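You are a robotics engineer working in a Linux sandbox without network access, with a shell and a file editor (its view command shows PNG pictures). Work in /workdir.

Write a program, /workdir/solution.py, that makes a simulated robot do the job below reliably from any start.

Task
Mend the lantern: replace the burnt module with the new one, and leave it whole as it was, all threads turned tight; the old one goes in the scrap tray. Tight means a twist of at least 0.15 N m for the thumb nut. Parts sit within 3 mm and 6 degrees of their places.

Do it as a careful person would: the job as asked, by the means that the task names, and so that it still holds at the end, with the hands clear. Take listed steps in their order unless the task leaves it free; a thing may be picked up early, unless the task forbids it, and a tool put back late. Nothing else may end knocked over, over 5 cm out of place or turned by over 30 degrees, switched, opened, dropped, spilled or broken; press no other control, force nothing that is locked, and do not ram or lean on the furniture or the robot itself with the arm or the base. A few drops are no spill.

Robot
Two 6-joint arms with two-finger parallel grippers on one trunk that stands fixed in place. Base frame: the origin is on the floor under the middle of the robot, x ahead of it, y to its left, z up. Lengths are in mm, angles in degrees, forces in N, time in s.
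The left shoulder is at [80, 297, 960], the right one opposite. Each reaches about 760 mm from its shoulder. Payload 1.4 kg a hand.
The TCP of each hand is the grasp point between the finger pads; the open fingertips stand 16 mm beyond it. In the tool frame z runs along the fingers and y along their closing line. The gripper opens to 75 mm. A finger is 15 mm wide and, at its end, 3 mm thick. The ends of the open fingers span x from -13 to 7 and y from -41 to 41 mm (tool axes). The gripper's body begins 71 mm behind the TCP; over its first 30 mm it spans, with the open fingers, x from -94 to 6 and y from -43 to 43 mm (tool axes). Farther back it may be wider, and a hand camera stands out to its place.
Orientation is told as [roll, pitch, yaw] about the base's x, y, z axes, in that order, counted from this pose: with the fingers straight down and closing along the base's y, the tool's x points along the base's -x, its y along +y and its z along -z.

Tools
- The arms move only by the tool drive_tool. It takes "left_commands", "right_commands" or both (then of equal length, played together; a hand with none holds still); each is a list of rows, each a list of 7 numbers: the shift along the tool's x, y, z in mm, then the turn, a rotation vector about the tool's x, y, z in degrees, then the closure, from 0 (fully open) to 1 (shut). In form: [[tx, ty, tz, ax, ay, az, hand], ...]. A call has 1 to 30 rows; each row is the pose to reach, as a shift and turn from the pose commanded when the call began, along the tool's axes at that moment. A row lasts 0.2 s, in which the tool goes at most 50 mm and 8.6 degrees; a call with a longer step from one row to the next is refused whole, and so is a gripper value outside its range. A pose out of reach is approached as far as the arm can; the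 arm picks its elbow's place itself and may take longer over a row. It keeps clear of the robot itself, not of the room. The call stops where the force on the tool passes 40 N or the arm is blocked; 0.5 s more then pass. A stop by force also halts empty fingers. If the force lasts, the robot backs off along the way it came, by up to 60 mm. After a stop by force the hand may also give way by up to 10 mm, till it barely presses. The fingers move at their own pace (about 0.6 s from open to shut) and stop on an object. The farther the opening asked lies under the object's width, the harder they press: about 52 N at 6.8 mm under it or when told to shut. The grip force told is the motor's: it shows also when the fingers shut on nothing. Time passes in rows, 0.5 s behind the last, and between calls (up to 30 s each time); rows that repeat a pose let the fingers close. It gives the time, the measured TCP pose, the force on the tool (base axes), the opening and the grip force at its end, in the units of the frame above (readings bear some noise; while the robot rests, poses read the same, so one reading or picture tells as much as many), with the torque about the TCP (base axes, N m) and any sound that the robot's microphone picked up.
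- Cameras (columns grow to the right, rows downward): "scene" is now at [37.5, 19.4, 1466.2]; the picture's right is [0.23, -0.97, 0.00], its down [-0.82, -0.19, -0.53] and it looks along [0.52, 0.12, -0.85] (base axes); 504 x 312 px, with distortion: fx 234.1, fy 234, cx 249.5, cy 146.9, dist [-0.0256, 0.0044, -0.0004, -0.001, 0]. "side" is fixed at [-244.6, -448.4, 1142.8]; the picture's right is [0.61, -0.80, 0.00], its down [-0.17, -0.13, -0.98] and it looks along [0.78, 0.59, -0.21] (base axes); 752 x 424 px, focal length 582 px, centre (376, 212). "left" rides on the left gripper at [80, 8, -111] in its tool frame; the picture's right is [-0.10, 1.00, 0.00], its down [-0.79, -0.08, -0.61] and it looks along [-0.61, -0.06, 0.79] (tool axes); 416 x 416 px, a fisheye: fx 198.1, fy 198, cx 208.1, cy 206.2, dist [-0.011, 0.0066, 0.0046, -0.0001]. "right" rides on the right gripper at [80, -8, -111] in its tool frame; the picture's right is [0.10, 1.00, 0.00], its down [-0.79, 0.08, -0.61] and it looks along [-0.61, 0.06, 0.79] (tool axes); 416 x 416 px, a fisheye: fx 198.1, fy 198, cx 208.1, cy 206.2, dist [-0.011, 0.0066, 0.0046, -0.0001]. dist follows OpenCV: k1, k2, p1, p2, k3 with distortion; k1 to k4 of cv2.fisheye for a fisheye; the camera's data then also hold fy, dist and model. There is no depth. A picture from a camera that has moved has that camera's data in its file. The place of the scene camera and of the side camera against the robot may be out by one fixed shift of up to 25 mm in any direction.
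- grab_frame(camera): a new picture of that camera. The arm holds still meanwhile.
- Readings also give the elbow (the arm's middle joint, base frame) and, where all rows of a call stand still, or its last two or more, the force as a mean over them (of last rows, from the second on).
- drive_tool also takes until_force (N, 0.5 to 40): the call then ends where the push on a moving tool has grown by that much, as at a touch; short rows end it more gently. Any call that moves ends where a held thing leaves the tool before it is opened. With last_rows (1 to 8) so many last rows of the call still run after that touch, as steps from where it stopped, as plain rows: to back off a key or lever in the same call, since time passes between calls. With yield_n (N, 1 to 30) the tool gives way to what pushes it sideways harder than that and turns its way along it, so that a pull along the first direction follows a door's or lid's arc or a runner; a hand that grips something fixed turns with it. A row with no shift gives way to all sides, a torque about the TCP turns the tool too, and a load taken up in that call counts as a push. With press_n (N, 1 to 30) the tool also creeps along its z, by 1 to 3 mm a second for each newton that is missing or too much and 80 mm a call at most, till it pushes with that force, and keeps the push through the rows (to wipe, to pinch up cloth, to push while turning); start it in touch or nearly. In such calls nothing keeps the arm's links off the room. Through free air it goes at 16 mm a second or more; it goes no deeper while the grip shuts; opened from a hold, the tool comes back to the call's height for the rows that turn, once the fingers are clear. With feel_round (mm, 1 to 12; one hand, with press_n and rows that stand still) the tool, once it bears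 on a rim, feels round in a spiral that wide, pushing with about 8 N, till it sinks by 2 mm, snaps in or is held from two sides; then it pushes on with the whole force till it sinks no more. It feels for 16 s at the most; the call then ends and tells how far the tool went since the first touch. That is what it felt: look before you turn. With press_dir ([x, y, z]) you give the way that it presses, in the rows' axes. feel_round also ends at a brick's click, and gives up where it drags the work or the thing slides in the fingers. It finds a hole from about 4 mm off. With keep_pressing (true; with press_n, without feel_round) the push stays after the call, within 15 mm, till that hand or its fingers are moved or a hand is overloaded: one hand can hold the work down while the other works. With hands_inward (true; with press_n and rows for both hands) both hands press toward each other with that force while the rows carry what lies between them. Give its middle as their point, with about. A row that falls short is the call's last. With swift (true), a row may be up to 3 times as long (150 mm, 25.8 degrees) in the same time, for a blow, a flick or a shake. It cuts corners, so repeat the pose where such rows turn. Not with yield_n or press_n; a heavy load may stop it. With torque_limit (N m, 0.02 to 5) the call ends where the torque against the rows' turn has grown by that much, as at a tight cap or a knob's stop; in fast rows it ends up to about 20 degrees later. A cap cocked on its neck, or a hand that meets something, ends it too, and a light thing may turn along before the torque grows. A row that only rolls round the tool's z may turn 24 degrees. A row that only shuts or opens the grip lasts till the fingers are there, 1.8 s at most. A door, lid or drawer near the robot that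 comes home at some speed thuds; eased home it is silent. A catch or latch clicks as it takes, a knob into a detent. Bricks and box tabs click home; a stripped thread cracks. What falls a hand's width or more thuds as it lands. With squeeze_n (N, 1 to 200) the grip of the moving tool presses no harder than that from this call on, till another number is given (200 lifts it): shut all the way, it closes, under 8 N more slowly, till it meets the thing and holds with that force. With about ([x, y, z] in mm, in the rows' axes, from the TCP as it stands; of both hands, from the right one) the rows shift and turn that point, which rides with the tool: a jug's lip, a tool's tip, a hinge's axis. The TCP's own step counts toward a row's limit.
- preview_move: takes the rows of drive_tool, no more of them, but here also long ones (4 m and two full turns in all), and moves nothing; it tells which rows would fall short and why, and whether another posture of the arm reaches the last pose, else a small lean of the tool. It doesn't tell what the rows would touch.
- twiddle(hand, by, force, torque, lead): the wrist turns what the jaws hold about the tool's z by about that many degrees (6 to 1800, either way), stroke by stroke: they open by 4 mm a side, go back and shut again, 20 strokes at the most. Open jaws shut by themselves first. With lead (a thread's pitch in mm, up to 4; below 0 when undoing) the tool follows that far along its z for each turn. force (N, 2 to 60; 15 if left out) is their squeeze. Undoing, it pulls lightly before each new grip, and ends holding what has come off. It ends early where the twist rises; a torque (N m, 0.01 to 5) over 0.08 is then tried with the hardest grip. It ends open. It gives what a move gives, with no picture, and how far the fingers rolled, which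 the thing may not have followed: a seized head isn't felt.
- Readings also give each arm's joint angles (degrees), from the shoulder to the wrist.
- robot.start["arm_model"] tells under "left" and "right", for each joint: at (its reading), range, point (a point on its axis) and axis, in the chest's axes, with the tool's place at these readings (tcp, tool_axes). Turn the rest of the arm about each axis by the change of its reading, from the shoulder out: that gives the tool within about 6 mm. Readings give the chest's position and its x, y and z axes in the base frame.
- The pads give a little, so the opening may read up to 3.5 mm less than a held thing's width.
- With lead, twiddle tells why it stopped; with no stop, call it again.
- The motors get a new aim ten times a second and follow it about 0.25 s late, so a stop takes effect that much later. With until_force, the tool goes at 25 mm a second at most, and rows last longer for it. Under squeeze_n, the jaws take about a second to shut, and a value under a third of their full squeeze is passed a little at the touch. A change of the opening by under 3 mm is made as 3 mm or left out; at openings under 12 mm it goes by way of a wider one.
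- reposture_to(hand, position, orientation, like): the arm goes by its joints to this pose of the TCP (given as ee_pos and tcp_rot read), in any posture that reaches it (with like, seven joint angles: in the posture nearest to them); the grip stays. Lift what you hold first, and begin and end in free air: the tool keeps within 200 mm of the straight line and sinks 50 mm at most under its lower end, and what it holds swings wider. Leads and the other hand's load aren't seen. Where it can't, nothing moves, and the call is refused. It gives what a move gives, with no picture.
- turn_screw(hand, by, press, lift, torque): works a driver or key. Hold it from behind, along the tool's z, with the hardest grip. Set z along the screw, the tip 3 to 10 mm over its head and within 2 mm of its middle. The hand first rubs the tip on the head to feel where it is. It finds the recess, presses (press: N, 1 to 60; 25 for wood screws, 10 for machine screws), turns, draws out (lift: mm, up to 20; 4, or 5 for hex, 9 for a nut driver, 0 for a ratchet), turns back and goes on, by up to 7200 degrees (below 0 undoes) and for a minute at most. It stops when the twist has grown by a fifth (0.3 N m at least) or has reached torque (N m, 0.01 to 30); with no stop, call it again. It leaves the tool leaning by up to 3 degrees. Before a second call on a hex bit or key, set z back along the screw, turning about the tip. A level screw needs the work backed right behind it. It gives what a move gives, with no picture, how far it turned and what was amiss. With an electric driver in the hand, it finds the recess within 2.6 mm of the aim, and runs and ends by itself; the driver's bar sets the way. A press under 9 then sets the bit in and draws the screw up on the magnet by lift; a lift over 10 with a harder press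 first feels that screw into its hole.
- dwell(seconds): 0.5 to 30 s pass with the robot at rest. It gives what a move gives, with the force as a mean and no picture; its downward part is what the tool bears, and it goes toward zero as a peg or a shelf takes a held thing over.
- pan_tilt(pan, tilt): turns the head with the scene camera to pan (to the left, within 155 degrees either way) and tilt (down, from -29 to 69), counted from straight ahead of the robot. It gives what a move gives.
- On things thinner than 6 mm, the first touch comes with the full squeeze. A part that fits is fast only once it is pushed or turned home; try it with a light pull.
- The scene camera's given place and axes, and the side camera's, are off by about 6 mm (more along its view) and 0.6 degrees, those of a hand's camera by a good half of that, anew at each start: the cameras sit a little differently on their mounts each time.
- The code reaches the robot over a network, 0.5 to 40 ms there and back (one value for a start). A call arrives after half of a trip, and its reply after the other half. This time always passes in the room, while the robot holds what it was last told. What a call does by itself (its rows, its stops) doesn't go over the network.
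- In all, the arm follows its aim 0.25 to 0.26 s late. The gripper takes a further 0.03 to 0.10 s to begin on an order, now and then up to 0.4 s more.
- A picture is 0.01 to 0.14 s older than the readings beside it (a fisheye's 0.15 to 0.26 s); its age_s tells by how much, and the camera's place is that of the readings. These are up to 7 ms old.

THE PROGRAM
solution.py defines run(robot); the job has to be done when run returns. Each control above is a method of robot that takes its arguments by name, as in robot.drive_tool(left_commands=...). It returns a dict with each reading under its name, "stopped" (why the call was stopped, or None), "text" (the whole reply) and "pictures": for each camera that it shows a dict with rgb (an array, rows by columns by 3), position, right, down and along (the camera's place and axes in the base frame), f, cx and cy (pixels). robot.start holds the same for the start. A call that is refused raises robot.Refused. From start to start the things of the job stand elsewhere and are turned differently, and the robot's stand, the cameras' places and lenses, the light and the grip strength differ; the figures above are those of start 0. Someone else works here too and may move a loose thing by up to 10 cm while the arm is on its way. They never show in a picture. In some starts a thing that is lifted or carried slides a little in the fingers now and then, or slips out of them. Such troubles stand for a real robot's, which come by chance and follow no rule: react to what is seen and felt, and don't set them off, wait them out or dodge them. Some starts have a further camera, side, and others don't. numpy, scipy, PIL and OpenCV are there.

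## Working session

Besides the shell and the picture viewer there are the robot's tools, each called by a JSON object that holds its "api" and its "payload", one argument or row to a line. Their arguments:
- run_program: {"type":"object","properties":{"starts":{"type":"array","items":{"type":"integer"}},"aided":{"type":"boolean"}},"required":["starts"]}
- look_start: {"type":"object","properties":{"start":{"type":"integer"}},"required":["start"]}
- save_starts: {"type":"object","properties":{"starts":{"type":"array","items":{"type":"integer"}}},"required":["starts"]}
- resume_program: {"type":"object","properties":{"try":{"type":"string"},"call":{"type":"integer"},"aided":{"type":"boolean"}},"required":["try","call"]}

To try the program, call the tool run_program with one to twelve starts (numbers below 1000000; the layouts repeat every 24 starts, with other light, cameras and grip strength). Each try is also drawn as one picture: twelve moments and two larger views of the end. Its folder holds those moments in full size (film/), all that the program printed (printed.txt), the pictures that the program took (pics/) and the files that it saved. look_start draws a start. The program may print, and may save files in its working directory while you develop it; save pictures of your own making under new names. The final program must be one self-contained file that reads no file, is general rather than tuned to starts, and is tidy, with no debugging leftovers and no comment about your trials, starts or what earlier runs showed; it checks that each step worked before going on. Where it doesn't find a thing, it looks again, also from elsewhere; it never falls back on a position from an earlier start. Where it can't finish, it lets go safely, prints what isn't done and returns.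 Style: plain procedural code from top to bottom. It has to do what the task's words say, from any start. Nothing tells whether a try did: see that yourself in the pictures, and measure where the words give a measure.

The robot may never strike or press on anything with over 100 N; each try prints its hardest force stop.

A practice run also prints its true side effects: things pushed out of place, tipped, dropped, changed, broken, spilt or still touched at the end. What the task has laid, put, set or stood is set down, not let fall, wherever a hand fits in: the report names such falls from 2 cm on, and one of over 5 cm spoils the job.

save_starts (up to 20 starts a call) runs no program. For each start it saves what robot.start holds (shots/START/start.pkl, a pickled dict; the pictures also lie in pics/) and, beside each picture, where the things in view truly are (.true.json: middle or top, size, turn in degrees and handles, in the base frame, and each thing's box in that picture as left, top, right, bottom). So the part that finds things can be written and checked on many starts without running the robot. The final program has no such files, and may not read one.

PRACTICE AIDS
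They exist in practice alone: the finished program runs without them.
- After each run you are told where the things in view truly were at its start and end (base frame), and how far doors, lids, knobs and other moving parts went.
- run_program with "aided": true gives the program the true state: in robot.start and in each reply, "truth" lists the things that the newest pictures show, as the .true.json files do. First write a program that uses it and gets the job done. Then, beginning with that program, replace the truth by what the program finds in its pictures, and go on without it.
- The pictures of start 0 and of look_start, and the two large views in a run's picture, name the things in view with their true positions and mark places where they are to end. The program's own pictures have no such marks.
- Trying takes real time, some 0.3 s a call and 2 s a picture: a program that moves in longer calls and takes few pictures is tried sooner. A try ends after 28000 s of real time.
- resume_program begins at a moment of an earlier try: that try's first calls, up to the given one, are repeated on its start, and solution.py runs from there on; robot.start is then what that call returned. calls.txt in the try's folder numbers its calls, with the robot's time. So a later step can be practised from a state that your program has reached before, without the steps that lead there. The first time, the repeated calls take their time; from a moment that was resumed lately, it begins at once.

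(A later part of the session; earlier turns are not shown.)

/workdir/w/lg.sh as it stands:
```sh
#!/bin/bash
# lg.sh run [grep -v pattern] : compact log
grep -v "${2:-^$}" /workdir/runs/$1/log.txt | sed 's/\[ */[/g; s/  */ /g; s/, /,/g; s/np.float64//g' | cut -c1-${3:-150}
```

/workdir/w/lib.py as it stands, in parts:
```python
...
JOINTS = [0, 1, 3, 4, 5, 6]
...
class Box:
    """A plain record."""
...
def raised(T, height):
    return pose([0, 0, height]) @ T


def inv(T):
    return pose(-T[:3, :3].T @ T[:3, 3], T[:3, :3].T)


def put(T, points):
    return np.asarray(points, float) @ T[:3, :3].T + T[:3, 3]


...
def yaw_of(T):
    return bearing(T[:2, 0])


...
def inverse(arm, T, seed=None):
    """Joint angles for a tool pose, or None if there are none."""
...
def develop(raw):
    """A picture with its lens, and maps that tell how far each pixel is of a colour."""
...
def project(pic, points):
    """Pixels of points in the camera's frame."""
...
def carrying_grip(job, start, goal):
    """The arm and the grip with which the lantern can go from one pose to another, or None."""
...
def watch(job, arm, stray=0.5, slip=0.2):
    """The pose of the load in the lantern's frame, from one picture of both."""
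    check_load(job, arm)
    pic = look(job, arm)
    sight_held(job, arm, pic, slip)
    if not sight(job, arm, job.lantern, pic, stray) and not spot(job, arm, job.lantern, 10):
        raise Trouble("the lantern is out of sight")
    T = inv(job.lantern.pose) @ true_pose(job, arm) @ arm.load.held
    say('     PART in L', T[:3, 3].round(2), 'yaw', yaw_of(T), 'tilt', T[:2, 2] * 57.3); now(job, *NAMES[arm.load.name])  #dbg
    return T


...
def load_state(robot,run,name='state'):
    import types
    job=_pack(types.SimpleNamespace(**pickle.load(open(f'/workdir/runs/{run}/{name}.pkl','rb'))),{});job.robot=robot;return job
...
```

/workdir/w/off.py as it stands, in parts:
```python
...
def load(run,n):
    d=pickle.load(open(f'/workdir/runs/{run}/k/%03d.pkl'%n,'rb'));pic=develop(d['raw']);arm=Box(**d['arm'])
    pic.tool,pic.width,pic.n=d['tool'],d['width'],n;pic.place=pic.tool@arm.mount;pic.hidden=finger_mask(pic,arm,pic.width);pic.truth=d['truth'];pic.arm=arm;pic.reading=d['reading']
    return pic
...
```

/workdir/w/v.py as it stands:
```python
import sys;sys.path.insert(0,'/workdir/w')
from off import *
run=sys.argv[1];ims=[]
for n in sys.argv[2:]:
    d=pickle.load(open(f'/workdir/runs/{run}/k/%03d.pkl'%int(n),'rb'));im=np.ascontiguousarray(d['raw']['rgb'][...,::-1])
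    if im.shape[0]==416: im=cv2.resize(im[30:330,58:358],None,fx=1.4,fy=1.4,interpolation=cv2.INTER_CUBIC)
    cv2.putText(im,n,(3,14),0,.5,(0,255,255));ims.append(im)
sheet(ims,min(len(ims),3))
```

{"api": "run_program", "payload": {
  "starts": [1,3,5,8,16,23],
  "aided": true
}}

```text
start 1: the program ran to its end; ended at 1038 s after 668 calls; force stops 0; side effects: none; picture: runs/039_start1/film.png
truly, at the start (base frame, mm): lantern base middle [451.0, 111.0, 804.0], turned -46.0 degrees; new module middle [409.0, -118.0, 760.0], turned -117.0 degrees; cone reflector middle [451.0, 111.0, 811.0], turned -46.0 degrees; lantern globe middle [451.0, 111.0, 818.0], turned -46.0 degrees; lantern hood middle [451.0, 111.0, 860.0], turned -46.0 degrees; thumb nut middle [418.0, 145.0, 863.0], turned -46.0 degrees; thumb nut middle [483.0, 77.0, 863.0], turned -46.0 degrees; burnt module middle [451.0, 111.0, 812.0], turned -46.0 degrees; scrap tray top [515.0, -170.0, 744.0], turned -90.0 degrees; scrap tray middle [515.0, -170.0, 753.0], turned -90.0 degrees
truly, at the end (base frame, mm): lantern base middle [430.0, 95.0, 804.0], turned -51.0 degrees; new module middle [430.0, 95.0, 812.0], turned -51.0 degrees; cone reflector middle [430.0, 95.0, 811.0], turned -47.0 degrees; lantern globe middle [430.0, 95.0, 818.0], turned -50.0 degrees; lantern hood middle [429.0, 94.0, 860.0], turned -51.0 degrees; thumb nut middle [400.0, 131.0, 863.0], turned -47.0 degrees; thumb nut middle [459.0, 58.0, 864.0], turned 107.0 degrees; burnt module middle [518.0, -171.0, 764.0], turned -106.0 degrees; scrap tray top [515.0, -170.0, 744.0], turned -90.0 degrees; round lens middle [335.0, 520.0, 745.0], turned -90.0 degrees; wide reflector middle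 [425.0, 510.0, 751.0], turned -90.0 degrees; torch head middle [495.0, 590.0, 761.0], turned -90.0 degrees; torch bezel middle [515.0, 490.0, 750.0], turned -90.0 degrees
done

start 3: the program ran to its end; ended at 964 s after 604 calls; force stops 0; side effects: none; picture: runs/039_start3/film.png
truly, at the start (base frame, mm): lantern base middle [524.0, 231.0, 804.0], turned -73.0 degrees; new module middle [490.0, 413.0, 760.0], turned 74.0 degrees; cone reflector middle [524.0, 231.0, 811.0], turned -73.0 degrees; lantern globe middle [524.0, 231.0, 818.0], turned -73.0 degrees; lantern hood middle [524.0, 231.0, 860.0], turned -73.0 degrees; thumb nut middle [511.0, 276.0, 863.0], turned -73.0 degrees; thumb nut middle [538.0, 186.0, 863.0], turned -73.0 degrees; burnt module middle [524.0, 231.0, 812.0], turned -73.0 degrees; scrap tray top [294.0, 192.0, 744.0], turned -39.0 degrees; scrap tray middle [294.0, 192.0, 753.0], turned -39.0 degrees
truly, at the end (base frame, mm): lantern base middle [512.0, 224.0, 804.0], turned -75.0 degrees; new module middle [512.0, 224.0, 812.0], turned 105.0 degrees; cone reflector middle [512.0, 224.0, 811.0], turned -77.0 degrees; lantern globe middle [511.0, 223.0, 818.0], turned -72.0 degrees; lantern hood middle [512.0, 224.0, 860.0], turned -75.0 degrees; thumb nut middle [500.0, 269.0, 863.0], turned -88.0 degrees; thumb nut middle [524.0, 178.0, 864.0], turned 91.0 degrees; burnt module middle [292.0, 193.0, 764.0], turned -26.0 degrees; scrap tray top [294.0, 192.0, 744.0], turned -39.0 degrees; round lens middle [285.0, 670.0, 745.0], turned -90.0 degrees; wide reflector middle [375.0, 660.0, 751.0], turned -90.0 degrees; torch bezel middle [465.0, 640.0, 750.0], turned -90.0 degrees; scrap tray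 middle [294.0, 192.0, 753.0], turned -39.0 degrees; torch head middle [445.0, 740.0, 761.0], turned -90.0 degrees
done

start 5: the program ran to its end; ended at 1009 s after 649 calls; force stops 0; side effects: none; picture: runs/039_start5/film.png
truly, at the start (base frame, mm): lantern base middle [487.0, 50.0, 804.0], turned -62.0 degrees; new module middle [582.0, 242.0, 760.0], turned 156.0 degrees; cone reflector middle [487.0, 50.0, 811.0], turned -62.0 degrees; lantern globe middle [487.0, 50.0, 818.0], turned -62.0 degrees; lantern hood middle [487.0, 50.0, 860.0], turned -62.0 degrees; thumb nut middle [465.0, 91.0, 863.0], turned -62.0 degrees; thumb nut middle [509.0, 8.0, 863.0], turned -62.0 degrees; burnt module middle [487.0, 50.0, 812.0], turned -62.0 degrees; scrap tray top [615.0, -170.0, 744.0], turned -90.0 degrees; scrap tray middle [615.0, -170.0, 753.0], turned -90.0 degrees
truly, at the end (base frame, mm): lantern base middle [454.0, 51.0, 804.0], turned -67.0 degrees; new module middle [454.0, 52.0, 812.0], turned 113.0 degrees; cone reflector middle [454.0, 52.0, 811.0], turned -62.0 degrees; lantern globe middle [454.0, 52.0, 818.0], turned -66.0 degrees; lantern hood middle [454.0, 51.0, 860.0], turned -66.0 degrees; thumb nut middle [435.0, 95.0, 863.0], turned -84.0 degrees; thumb nut middle [473.0, 8.0, 864.0], turned 93.0 degrees; burnt module middle [614.0, -171.0, 764.0], turned -86.0 degrees; scrap tray top [615.0, -170.0, 744.0], turned -90.0 degrees; scrap tray middle [615.0, -170.0, 753.0], turned -90.0 degrees; leaflet middle [805.0, 30.0, 873.0], turned -88.0 degrees
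FAIL step 17 Trouble('the lantern could not be moved')

start 8: the program ran to its end; ended at 694 s after 410 calls; force stops 0; side effects: none; picture: runs/039_start8/film.png
truly, at the start (base frame, mm): lantern base middle [316.0, -106.0, 804.0], turned -114.0 degrees; new module middle [526.0, 229.0, 760.0], turned 111.0 degrees; cone reflector middle [316.0, -106.0, 811.0], turned -114.0 degrees; lantern globe middle [316.0, -106.0, 818.0], turned -114.0 degrees; lantern hood middle [316.0, -106.0, 860.0], turned -114.0 degrees; thumb nut middle [335.0, -63.0, 863.0], turned -114.0 degrees; thumb nut middle [297.0, -149.0, 863.0], turned -114.0 degrees; burnt module middle [316.0, -106.0, 812.0], turned -114.0 degrees; scrap tray top [536.0, 43.0, 744.0], turned -73.0 degrees; scrap tray middle [536.0, 43.0, 753.0], turned -73.0 degrees
truly, at the end (base frame, mm): lantern base middle [294.0, 84.0, 804.0], turned -153.0 degrees; new module middle [293.0, 84.0, 812.0], turned -153.0 degrees; cone reflector middle [293.0, 84.0, 811.0], turned -151.0 degrees; lantern globe middle [293.0, 84.0, 818.0], turned -153.0 degrees; lantern hood middle [293.0, 84.0, 860.0], turned -154.0 degrees; thumb nut middle [336.0, 105.0, 864.0], turned -30.0 degrees; thumb nut middle [252.0, 63.0, 864.0], turned -52.0 degrees; burnt module middle [539.0, 40.0, 764.0], turned 151.0 degrees; scrap tray top [536.0, 43.0, 744.0], turned -73.0 degrees; scrap tray middle [536.0, 43.0, 753.0], turned -73.0 degrees; leaflet middle [736.0, 59.0, 873.0], turned -85.0 degrees
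FAIL step 15 Trouble('the lantern is out of sight')

start 16: the program ran to its end; ended at 652 s after 399 calls; force stops 0; side effects: ln globe is still touched; picture: runs/039_start16/film.png
truly, at the start (base frame, mm): lantern base middle [515.0, 156.0, 804.0], turned -64.0 degrees; new module middle [697.0, 150.0, 760.0], turned -98.0 degrees; cone reflector middle [515.0, 156.0, 811.0], turned -64.0 degrees; lantern globe middle [515.0, 156.0, 818.0], turned -64.0 degrees; lantern hood middle [515.0, 156.0, 860.0], turned -64.0 degrees; thumb nut middle [494.0, 198.0, 863.0], turned -64.0 degrees; thumb nut middle [535.0, 114.0, 863.0], turned -64.0 degrees; burnt module middle [515.0, 156.0, 812.0], turned -64.0 degrees; scrap tray top [599.0, -30.0, 744.0], turned 161.0 degrees; scrap tray middle [599.0, -30.0, 753.0], turned 161.0 degrees; round lens middle [485.0, 570.0, 745.0], turned -90.0 degrees
truly, at the end (base frame, mm): lantern base middle [411.0, 163.0, 804.0], turned -110.0 degrees; new module middle [410.0, 162.0, 812.0], turned -110.0 degrees; cone reflector middle [410.0, 162.0, 811.0], turned -115.0 degrees; lantern globe middle [409.0, 163.0, 831.0], turned -110.0 degrees; lantern hood middle [451.0, 398.0, 756.0], turned 15.0 degrees; thumb nut middle [492.0, 280.0, 747.0], turned -23.0 degrees; thumb nut middle [414.0, 297.0, 747.0], turned -2.0 degrees; burnt module middle [605.0, -27.0, 764.0], turned -15.0 degrees; scrap tray top [599.0, -30.0, 744.0], turned 161.0 degrees; scrap tray middle [599.0, -30.0, 753.0], turned 161.0 degrees; round lens middle [485.0, 570.0, 745.0], turned -90.0 degrees; leaflet middle [851.0, 87.0, 873.0], turned -91.0 degrees; wide reflector middle [575.0, 560.0, 751.0], turned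 -90.0 degrees
FAIL step 11 Trouble('the globe did not go in')

start 23: the program ran to its end; ended at 644 s after 388 calls; force stops 0; side effects: none; picture: runs/039_start23/film.png
truly, at the start (base frame, mm): lantern base middle [363.0, -35.0, 804.0], turned -84.0 degrees; new module middle [298.0, -318.0, 760.0], turned -138.0 degrees; cone reflector middle [363.0, -35.0, 811.0], turned -84.0 degrees; lantern globe middle [363.0, -35.0, 818.0], turned -84.0 degrees; lantern hood middle [363.0, -35.0, 860.0], turned -84.0 degrees; thumb nut middle [358.0, 12.0, 863.0], turned -84.0 degrees; thumb nut middle [368.0, -82.0, 863.0], turned -84.0 degrees; burnt module middle [363.0, -35.0, 812.0], turned -84.0 degrees; scrap tray top [404.0, -262.0, 744.0], turned 90.0 degrees; scrap tray middle [404.0, -262.0, 753.0], turned 90.0 degrees; leaflet middle [643.0, -392.0, 873.0], turned -135.0 degrees
truly, at the end (base frame, mm): lantern base middle [306.0, -95.0, 804.0], turned -23.0 degrees; new module middle [306.0, -95.0, 812.0], turned -23.0 degrees; cone reflector middle [307.0, -95.0, 811.0], turned -18.0 degrees; lantern globe middle [306.0, -95.0, 818.0], turned -25.0 degrees; lantern hood middle [306.0, -96.0, 860.0], turned -23.0 degrees; thumb nut middle [263.0, -77.0, 864.0], turned 62.0 degrees; thumb nut middle [349.0, -114.0, 864.0], turned 62.0 degrees; burnt module middle [403.0, -262.0, 764.0], turned 7.0 degrees; scrap tray top [404.0, -262.0, 744.0], turned 90.0 degrees; scrap tray middle [404.0, -262.0, 753.0], turned 90.0 degrees; leaflet middle [643.0, -392.0, 873.0], turned -135.0 degrees
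FAIL step 15 Trouble('the lantern is out of sight')
```

```bash
cd /workdir; echo 16; w/lg.sh 039_start16 '^$' 130 | sed -n '/STEP 11/,$p' | grep 'PART\|NOW globe\|WIG\|HELD' | sed 's/HELD \([0-9]*\) globe rms [0-9.]* sup \([0-9]*\).*at/\1 \2/; s/PART in L//; s/NOW globe//; s/yaw.*tilt/tilt/' | tr '\n' '|' | sed 's/;|/\n/g' | cut -c1-140 | head -24; for s in 8 23; do echo $s; w/lg.sh 039_start$s '^$' 140 | sed -n '/STEP 15/,$p' | grep -v '^ \. '; done; echo 5;  w/lg.sh 039_start5 '^$' 110 | sed -n '/STEP 17/,$p' | head -22
```

```text
16
 305 71 [-2.3 0.1 53.9] tilt 1.3| 307 35 [-0.1 0.1 52.7] tilt 0.0|  [1.08 -1.22 147.19] tilt [-1.31 0.07]|  411,161,918 -111 t1 f885
 309 38 [0.8 0.2 52.3] tilt 0.5|  [0.81 1.13 98.3 ] tilt [-0.71 0.13]|  408,161,869 -111 t0 f837
 311 21 [0.8 0.2 52.3] tilt 0.5|  [0.36 -0.12 78.88] tilt [0.1 -0.03]|  409,161,849 -110 t1 f816
 313 18 [0.8 0.1 52.2] tilt 0.5|  [0.36 -0.32 73.12] tilt [-0.07 -0.03]|  410,160,843 -110 t1 f811
 315 18 [0.8 0.1 52.2] tilt 0.5|  [0.25 -0.18 69.55] tilt [-0.03 -0.17]|  410,160,840 -110 t1 f807
 317 14 [0.7 0.3 52.2] tilt 0.5|  [0.37 1.29 54. ] tilt [-0.24 0.05]|  408,161,824 -110 t1 f792
WIGGLE| 319 18 [0.6 0.3 52.1] tilt 0.4|  [2.49 -0.46 48.2 ] tilt [-0.4 0.05]|  410,162,818 -110 t0 f786
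 321 18 [0.6 0.2 52.1] tilt 0.4|  [-1.32 -0.74 73.46] tilt [0.26 0.19]|  410,159,843 -110 t1 f811
 324 39 [1.1 0.3 51.5] tilt 0.5|  [-0.14 0.77 96.69] tilt [-0.09 -0.33]|  409,160,866 -111 t1 f834
 326 21 [1. 0.3 51.4] tilt 0.5|  [0.5 0.03 80.16] tilt [-0.13 -0.23]|  410,160,850 -110 t1 f817
 328 18 [1. 0.3 51.4] tilt 0.5|  [0.39 0.8 71.47] tilt [0.08 0.2 ]|  409,161,841 -111 t1 f808
 330 14 [0.9 0.5 51.4] tilt 0.4|  [0.56 2.14 54.9 ] tilt [-0.06 -0.05]|  408,161,824 -110 t1 f792
WIGGLE| 332 19 [0.9 0.7 51.4] tilt 0.5|  [2.61 -0.69 49. ] tilt [-0.65 0.22]|  410,162,818 -111 t0 f786
 334 20 [0.8 0.6 51.3] tilt 0.5|  [-2.41 0.34 74.29] tilt [0.03 0.26]|  408,158,844 -110 t0 f812
 336 21 [0.7 0.6 51.3] tilt 0.4|  [0.48 -0.05 70.63] tilt [0.22 0.18]|  410,161,840 -110 t1 f808
 338 20 [0.6 0.9 51.3] tilt 0.5|  [2.21 -0.79 48.64] tilt [-0.21 0.73]|  410,162,818 -110 t0 f786
WIGGLE| 340 19 [0.6 1.2 51.3] tilt 0.7|  [2.19 -1.3 49.07] tilt [-0.52 0.52]|  411,162,818 -110 t1 f786
 342 20 [0.6 1.1 51.2] tilt 0.8|  [-0.56 0.8 72.15] tilt [0.14 0.42]|  408,160,841 -110 t1 f809
 345 35 [0.6 1. 51.1] tilt 0.7|  [0.1 2.54 94.73] tilt [-0.09 -0.44]|  407,161,863 -111 t1 f831
 347 23 [0.6 1. 51.1] tilt 0.7|  [-0.15 0.41 79.85] tilt [0.15 -0.03]|  409,160,849 -110 t1 f817
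 349 19 [0.7 0.9 51.1] tilt 0.6|  [-0.76 -0.69 70.6 ] tilt [0.16 0.23]|  410,159,840 -111 t1 f807
 351 18 [0.5 1.1 51.1] tilt 0.7|  [2.21 -0.95 49.08] tilt [-0.66 0.34]|  410,162,818 -110 t1 f786
WIGGLE| 353 16 [0.3 1. 51.1] tilt 0.6|  [2.45 -1.34 49.01] tilt [-0.5 0.57]|  411,162,818 -110 t0 f786
 355 19 [0.6 1.1 51.1] tilt 0.7|  [-0.56 0.32 71.19] tilt [0. 0.13]|  408,160,840 -111 t1 f808
8
STEP 15 tighten ['thumb nut'] t 684.1
 SEE 410 lantern rms 0.64 sup 13 / 180 dq [0.39 0.24 -1.21 0.17 0.17 -0.02] dW [0.4 -0.54 -2.68] -> [296.4 87.7] 23.4
 SEARCH lantern [(0.24,array([283.,69.]),0.03)]
 SEE 410 lantern rms 0.63 sup 12 / 173 dq [0.05 0.13 -1.24 0.12 0.26 0.14] dW [27.22 16.79 12.55] -> [303.1 94.5] 32.6
FAIL Trouble('the lantern is out of sight') [('tighten',1402),('steady',1373),('hold_lantern',1342)]
23
STEP 15 tighten ['thumb nut'] t 635.2
 SEE 388 lantern rms 0.99 sup 2 / 180 dq [-0.64 -0.01 -0.4 0.02 0.17 0.35] dW [0.76 1.54 1.23] -> [304. -98.8] 158.5
 SEARCH lantern [(0.25,array([290.,-94.]),0.02)]
 SEE 388 lantern rms 0.46 sup 6 / 187 dq [0.17 -0. -0.05 -0.01 0.03 0.2 ] dW [-6.37 -2.48 4.36] -> [297.2 -94.1] 164.4
FAIL Trouble('the lantern is out of sight') [('tighten',1402),('steady',1373),('hold_lantern',1342)]
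5
STEP 17 put_back [] t 940.1
 . 593 t 943.9 16 l [369.9 160. 925.4] 67.3 F [-1.6,1.9,-0.5] [-0.04,0.0,-0.02] o 74.6 0.1 
 SEE 594 lantern rms 0.24 sup 190 / 291 dq [-0.02 0.04 0.18 -0.15 -0.46 0.2 ] dW [0.11 -0.8 0.38] -> [372.3 16
 . 595 t 945.9 7 l [369.8 158.8 897.5] 67.6 F [-1.6,-0.3,0.6] [0.05,0.0,0.05] o 74.6 0.1 
 SEE 596 lantern rms 0.26 sup 211 / 319 dq [-0.04 -0.12 0.07 0.11 0.02 -0.13] dW [0.37 -0.26 0.26] -> [371.9 1
 . 597 t 948.1 8 l [370.7 158.5 866.5] 68.2 F [-0.5,-0.2,0.4] [0.03,0.0,0.03] o 74.6 0.1 
 SEE 598 lantern rms 0.33 sup 230 / 353 dq [-0.01 0. 0.04 0.01 -0.01 0.02] dW [0.11 0.13 -0.03] -> [372. 162.4
 . 599 t 949.5 3 l [370.3 158.9 865.6] 68.1 F [0.1,-1.4,2.3] [0.35,0.1,0.04] o 57.0 53.2 
 . 600 t 950.8 4 l [362.4 161.6 875. ] 68.2 F [1.1,-1.0,-9.7] [0.0,0.0,-0.03] o 57.0 53.2 
 . 601 t 955.4 20 l [487.1 57.2 876.9] -64.0 F [-5.9,4.6,-9.0] [0.0,0.0,0.04] o 57.0 53.4 
 . 602 t 957.7 9 l [481.6 60.4 872. ] -64.0 F [1.3,0.2,5.4] [-0.12,-0.13,0.02] o 57.0 53.7 
 . 603 t 959.5 3 l [481.4 61.6 872.3] -63.9 F [-0.3,0.3,-0.2] [0.01,0.02,0.01] o 74.8 0.1 ["left hand out of r
 . 604 t 960.8 4 l [501.1 49.3 914.2] -64.0 F [3.7,-0.9,2.6] [-0.01,0.04,-0.03] o 74.8 0.1 
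 SEE 605 lantern rms 0.27 sup 203 / 330 dq [0.12 0.17 -0.31 -0.45 0.11 -0.88] dW [1.55 0.05 -1.13] -> [476. 62
 . 606 t 961.8 2 l [487.5 53.8 914.2] -65.6 F [-5.2,2.3,-2.5] [-0.05,-0.06,-0.01] o 74.8 0.1 
 SEE 607 lantern rms 0.33 sup 196 / 326 dq [-0.01 0.89 1.13 0.41 0.03 0.01] dW [-2.39 -1.15 0.04] -> [478. 61.
 . 608 t 963.8 7 l [493. 50.9 893.5] -65.2 F [-2.0,-0.1,1.6] [0.06,0.02,0.01] o 74.8 0.1 
 SEE 609 lantern rms 0.37 sup 200 / 347 dq [0. -0.59 -1.04 -0.15 0.05 0.02] dW [1.24 0.78 -0.06] -> [476.8 61.
 . 610 t 966.0 8 l [493.7 53. 895. ] -65.2 F [-0.1,-0.2,2.3] [0.03,0.01,0.02] o 74.8 0.1 
 SEE 611 lantern rms 0.36 sup 204 / 349 dq [-0.01 0.02 -0.05 0.14 0. 0.06] dW [0.33 0.3 0.02] -> [476.4 62. ] 
 . 612 t 968.2 8 l [493.9 54.3 895. ] -65.4 F [-0.6,0.4,1.1] [0.03,0.01,0.02] o 74.8 0.0 
 SEE 613 lantern rms 0.36 sup 200 / 348 dq [-0.02 -0. -0.06 0.09 -0.04 0.06] dW [0.15 0.21 0.06] -> [476.1 62.
```

```bash
cd /workdir; w/lg.sh 039_start5 '^$' 330 | grep '^ \. 603' | cut -c90-; w/lg.sh 039_start5 '^$' 175 | sed -n '/STEP 2 /,/STEP 3/p' | sed 's/rms.*->//; s/F \(\[[^]]*\]\).*o /\1 /' | cut -c1-110| head -20;  python3 - <<'E'
import sys;sys.path.insert(0,'w')
from off import *
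j=load_state(None,'039_start5','s16');print(j.home[:2,3],yaw_of(j.home),j.worker.points[0],j.worker.limits)
g=carrying_grip(j,j.lantern.pose,j.home);print(g[0].side,g[1],inverse(g[0],j.home@g[1]),inverse(g[0],raised(j.home@g[1],60)))
E
python3 w/v.py 039_start8 410; cp w/a.png w/b.png; python3 w/v.py 039_start23 388; python3 -c "
import cv2,numpy as np;cv2.imwrite('w/a.png',np.hstack([cv2.imread('w/b.png'),cv2.imread('w/a.png')]))"
```

```text
 ["left hand out of reach,approached as far as the arm can: row 1 (row 1: the arm can't take that pose from this posture; short by 0.0 mm and 5.0 degrees)"]
STEP 2 bring_near [] t 52.6
 . 18 t 57.9 23 l [493. 50.8 924.5] -63.1 [-4.7,2.8,-0.5] 75.0 0.1 
 MOUNT left [0.34 0.79 -4.06 -0.01 -0.02 0. ] 56.49 0.17
 SEE 19 lantern  [499.7 46.3] 115.6
 . 20 t 59.9 7 l [497.2 48.8 898.9] -64.5 [1.5,-2.2,0.8] 75.0 0.1 
 MOUNT left [0.39 0.85 -3.79 0.07 -0.06 -0.03] 65.34 0.13
 SEE 21 lantern  [499.7 46.1] 115.6
 . 22 t 62.1 8 l [496.5 50. 865.6] -64.6 [-0.7,0.2,1.0] 75.0 0.1 
 MOUNT left [0.28 0.74 -4.07 -0.03 0.02 0. ] 85.35 0.14
 SEE 23 lantern  [499.7 46. ] 115.7
 . 24 t 64.2 7 l [498.3 49.7 866.1] -64.2 [-0.5,-0.3,0.9] 75.0 0.1 
 SEE 25 lantern  [499.8 46. ] 115.6
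 . 26 t 65.5 3 l [498.2 49.3 865.7] -64.4 [-0.1,-1.3,1.0] 56.8 56.3 
 . 27 t 66.9 4 l [486.5 55.5 874.8] -64.4 [-0.8,0.8,-8.3] 56.8 56.5 
 . 28 t 69.5 10 l [393.3 168. 873.9] -112.6 [-0.3,-1.0,-8.5] 56.8 56.0 
 . 29 t 71.4 7 l [391.9 167.7 865.5] -112.4 [2.2,0.4,6.0] 56.8 56.0 
 . 30 t 73.4 3 l [391. 169. 865.7] -112.3 [-0.7,0.0,0.3] 74.8 0.0 
 . 31 t 74.7 4 l [389.7 169.5 914. ] -112.4 [0.8,0.5,-1.2] 74.8 0.0 
 SEE 32 lantern  [386.5 167.6] 68.3
 . 33 t 80.3 25 l [214.3 484.3 1020. ] 50.1 [1.0,-0.4,-2.1] 74.8 0.0 
[499.8   45.96] 115.6259177594872 [ 60.  300.1 919.1] [[-148.  173.]
 [ -88.  118.]
 [   2.  175.]
 [ -88.   88.]
 [   2.  178.]
 [-118.  118.]]
left [[  0.94  -0.    -0.34   4.1 ]
 [ -0.    -1.     0.    -0.  ]
 [ -0.34   0.    -0.94 125.28]
 [  0.     0.     0.     1.  ]] [ 28.73  49.2   60.25  54.08  78.51 -33.97] [ 28.73  49.69  45.71  68.13  78.51 -33.97]
```

View /workdir/w/a.png

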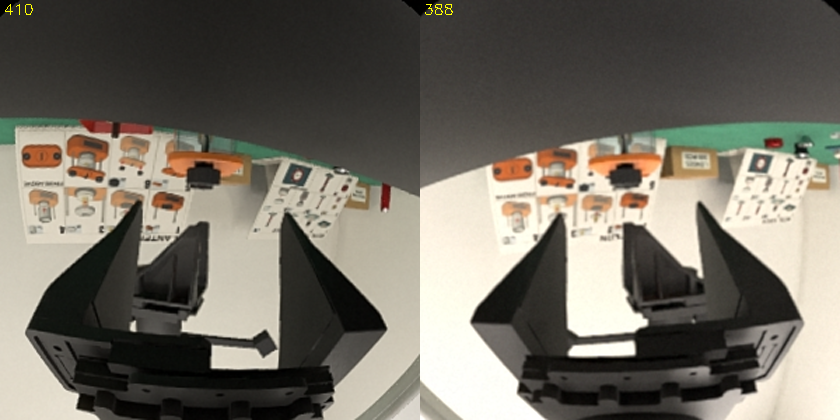

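```bash
cd /workdir; cat > w/t6.py <<'E'
import sys;sys.path.insert(0,'w')
from off import *
def ray(pic,px):
    f=lambda v:project(pic,np.array([v[0],v[1],1.]))-px
    v=least_squares(f,[(px[0]-pic.centre[0])/pic.focal[0],(px[1]-pic.centre[1])/pic.focal[1]]).x
    return pic.place[:3,:3]@np.r_[v,1]
p=load('039_start8',410);print(p.place[:3,3])
for col in (130,170,210,250,290):
    g=p.rgb[:,col].sum(1);row=60+np.argmax(np.abs(np.diff(g[60:150]))>25)
    r=ray(p,np.array([col,row+.5]));print(col,row,[ (p.place[:3,3]+r*(z-p.place[2,3])/r[2]).round()[:2] for z in (840,820,800,780,760)])
d=pickle.load(open('runs/039_start8/k/006.pkl','rb'));s=develop(d['raw']);print(s.place[:3,3])
im=s.raw[...,::-1].copy()
for z,c in((820,(0,0,255)),(780,(0,255,255))):
  for x in (100,150,200):
    for q in project(s,put(inv(s.place),[(x,y,z) for y in range(-400,401,20)])): cv2.circle(im,tuple(np.round(q).astype(int)),0,c,-1)
cv2.imwrite('w/a.png',cv2.resize(im,None,fx=2,fy=2))
E
ls runs/039_start8/k | head -3; python3 w/t6.py
```

```text
006.pkl
008.pkl
011.pkl
[ 68.21 -35.17 884.64]
130 116 [array([233., -21.]), array([307., -14.]), array([381.,  -8.]), array([455.,  -1.]), array([528.,   5.])]
170 119 [array([227.,  12.]), array([297.,  34.]), array([368.,  55.]), array([439.,  76.]), array([510.,  98.])]
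210 125 [array([222.,  48.]), array([291.,  86.]), array([360., 123.]), array([429., 161.]), array([498., 198.])]
250 135 [array([223.,  96.]), array([292., 155.]), array([362., 214.]), array([431., 273.]), array([500., 331.])]
290 148 [array([227., 169.]), array([298., 260.]), array([369., 351.]), array([440., 443.]), array([512., 534.])]
[  40.4    7.7 1467.2]
```

View /workdir/w/a.png

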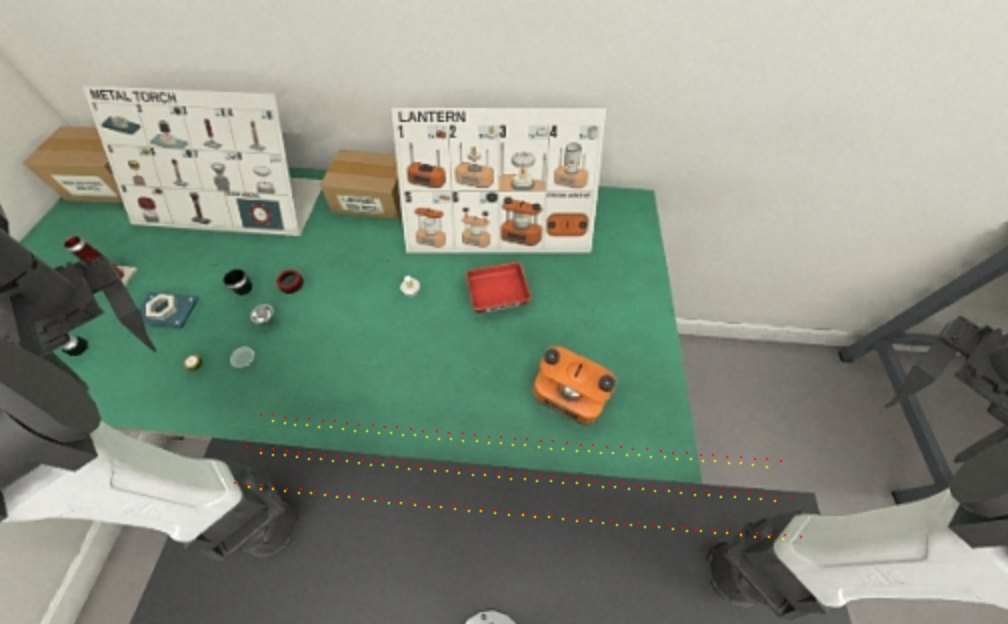

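```bash
cd /workdir; sed -n '600,606p' runs/039_start5/calls.txt | cut -c1-200; w/lg.sh 039_start1 '^$' 200 | sed -n '/STEP 17/,$p' | sed 's/rms.*->//' | sed -n '8,16p' | cut -c1-170; grep -h "out of reach\|stopped in" runs/039_start*/log.txt | sed 's/\[ */[/g; s/  */ /g' | awk '{s=$2" "$5" "$6; sub(/.*o [0-9.]* [0-9.]* /,""); print s,$0}' | cut -c1-250; python3 - <<'E'
import sys;sys.path.insert(0,'w')
from off import *
for n in (598,605,607,611):
    d=pickle.load(open('runs/039_start5/k/%03d.pkl'%n,'rb'));a=Box(**d['arm']);q=np.array(d['reading']['left_joint angles'])[JOINTS]
    print(n,q,inverse(a,a.command,q)-q,a.offset,a.trim)
j=load_state(None,'039_start1','s16');print(j.home[:2,3])
E
```

```text
600 950.8 s drive_tool
601 955.4 s drive_tool
602 957.7 s drive_tool
603 959.5 s drive_tool
604 960.8 s drive_tool
605 960.8 s grab_frame
606 961.8 s drive_tool
 . 659 t 1022.1 8 l [327.3 139.6 866.7] 61.5 F [0.3,-0.3,1.4] [0.08,0.0,0.04] o 75.0 0.0 
 SEE 660 lantern  [328.7 142.4] -118.6
 . 661 t 1023.5 3 l [327.2 140.1 865.9] 61.7 F [0.2,-1.2,1.3] [0.29,0.1,0.01] o 57.0 50.8 
 . 662 t 1024.9 4 l [318.2 145.9 874.4] 61.8 F [-1.0,0.1,-10.0] [-0.03,0.01,0.02] o 57.0 49.9 
 . 663 t 1028.6 16 l [454.7 113. 874.7] -48.6 F [-4.2,2.7,-8.2] [0.01,-0.06,0.04] o 57.0 50.0 
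 . 664 t 1030.8 8 l [450.5 115.2 872.2] -48.0 F [4.1,-1.5,4.7] [-0.16,-0.25,-0.07] o 57.0 50.8 
 . 665 t 1033.0 3 l [449.8 115.8 872.5] -48.0 F [0.8,-0.1,0.5] [-0.01,0.03,0.0] o 75.0 0.1 
 . 666 t 1034.3 4 l [448.3 117.6 912.2] -48.0 F [-1.5,0.0,-1.4] [0.02,-0.04,0.03] o 75.0 0.1 
 SEE 667 lantern  [447.8 115.5] 131.4
603 3 l ["left hand out of reach, approached as far as the arm can: row 1 (row 1: the arm can't take that pose from this posture; short by 0.0 mm and 5.0 degrees)"]
598 [ 28.8  20.7 105.9  58.6 110.9  93.8] [-0.26  1.04  0.23 -0.51 -0.23 -0.43] [-2.   -0.57  0.05 -3.02 -0.72  1.44] [-0.13  0.23 -0.33 -0.08  0.11 -0.02]
605 [ 31.   57.7  34.   78.6  79.5 -35.4] [-0.15 -8.36 15.96 -6.27  0.02 -0.11] [-2.01 -0.57  0.09 -3.01 -0.73  1.46] [-0.13  0.23 -0.33 -0.08  0.11 -0.02]
607 [ 30.6  46.3  55.1  66.7  78.4 -35.9] [-0.77 -6.42  7.84 -2.24 -0.54 -0.67] [-1.89 -0.4  -0.22 -3.46 -0.62  0.59] [-0.13  0.23 -0.33 -0.08  0.11 -0.02]
611 [ 30.3  46.6  58.4  61.6  78.4 -35.8] [-0.79 -5.12  9.64 -3.52 -0.76 -1.05] [-1.9  -0.1  -0.12 -3.2  -0.54  0.61] [-0.51 -0.27  0.17 -0.58 -0.22 -0.46]
[461.62 108.45]
```

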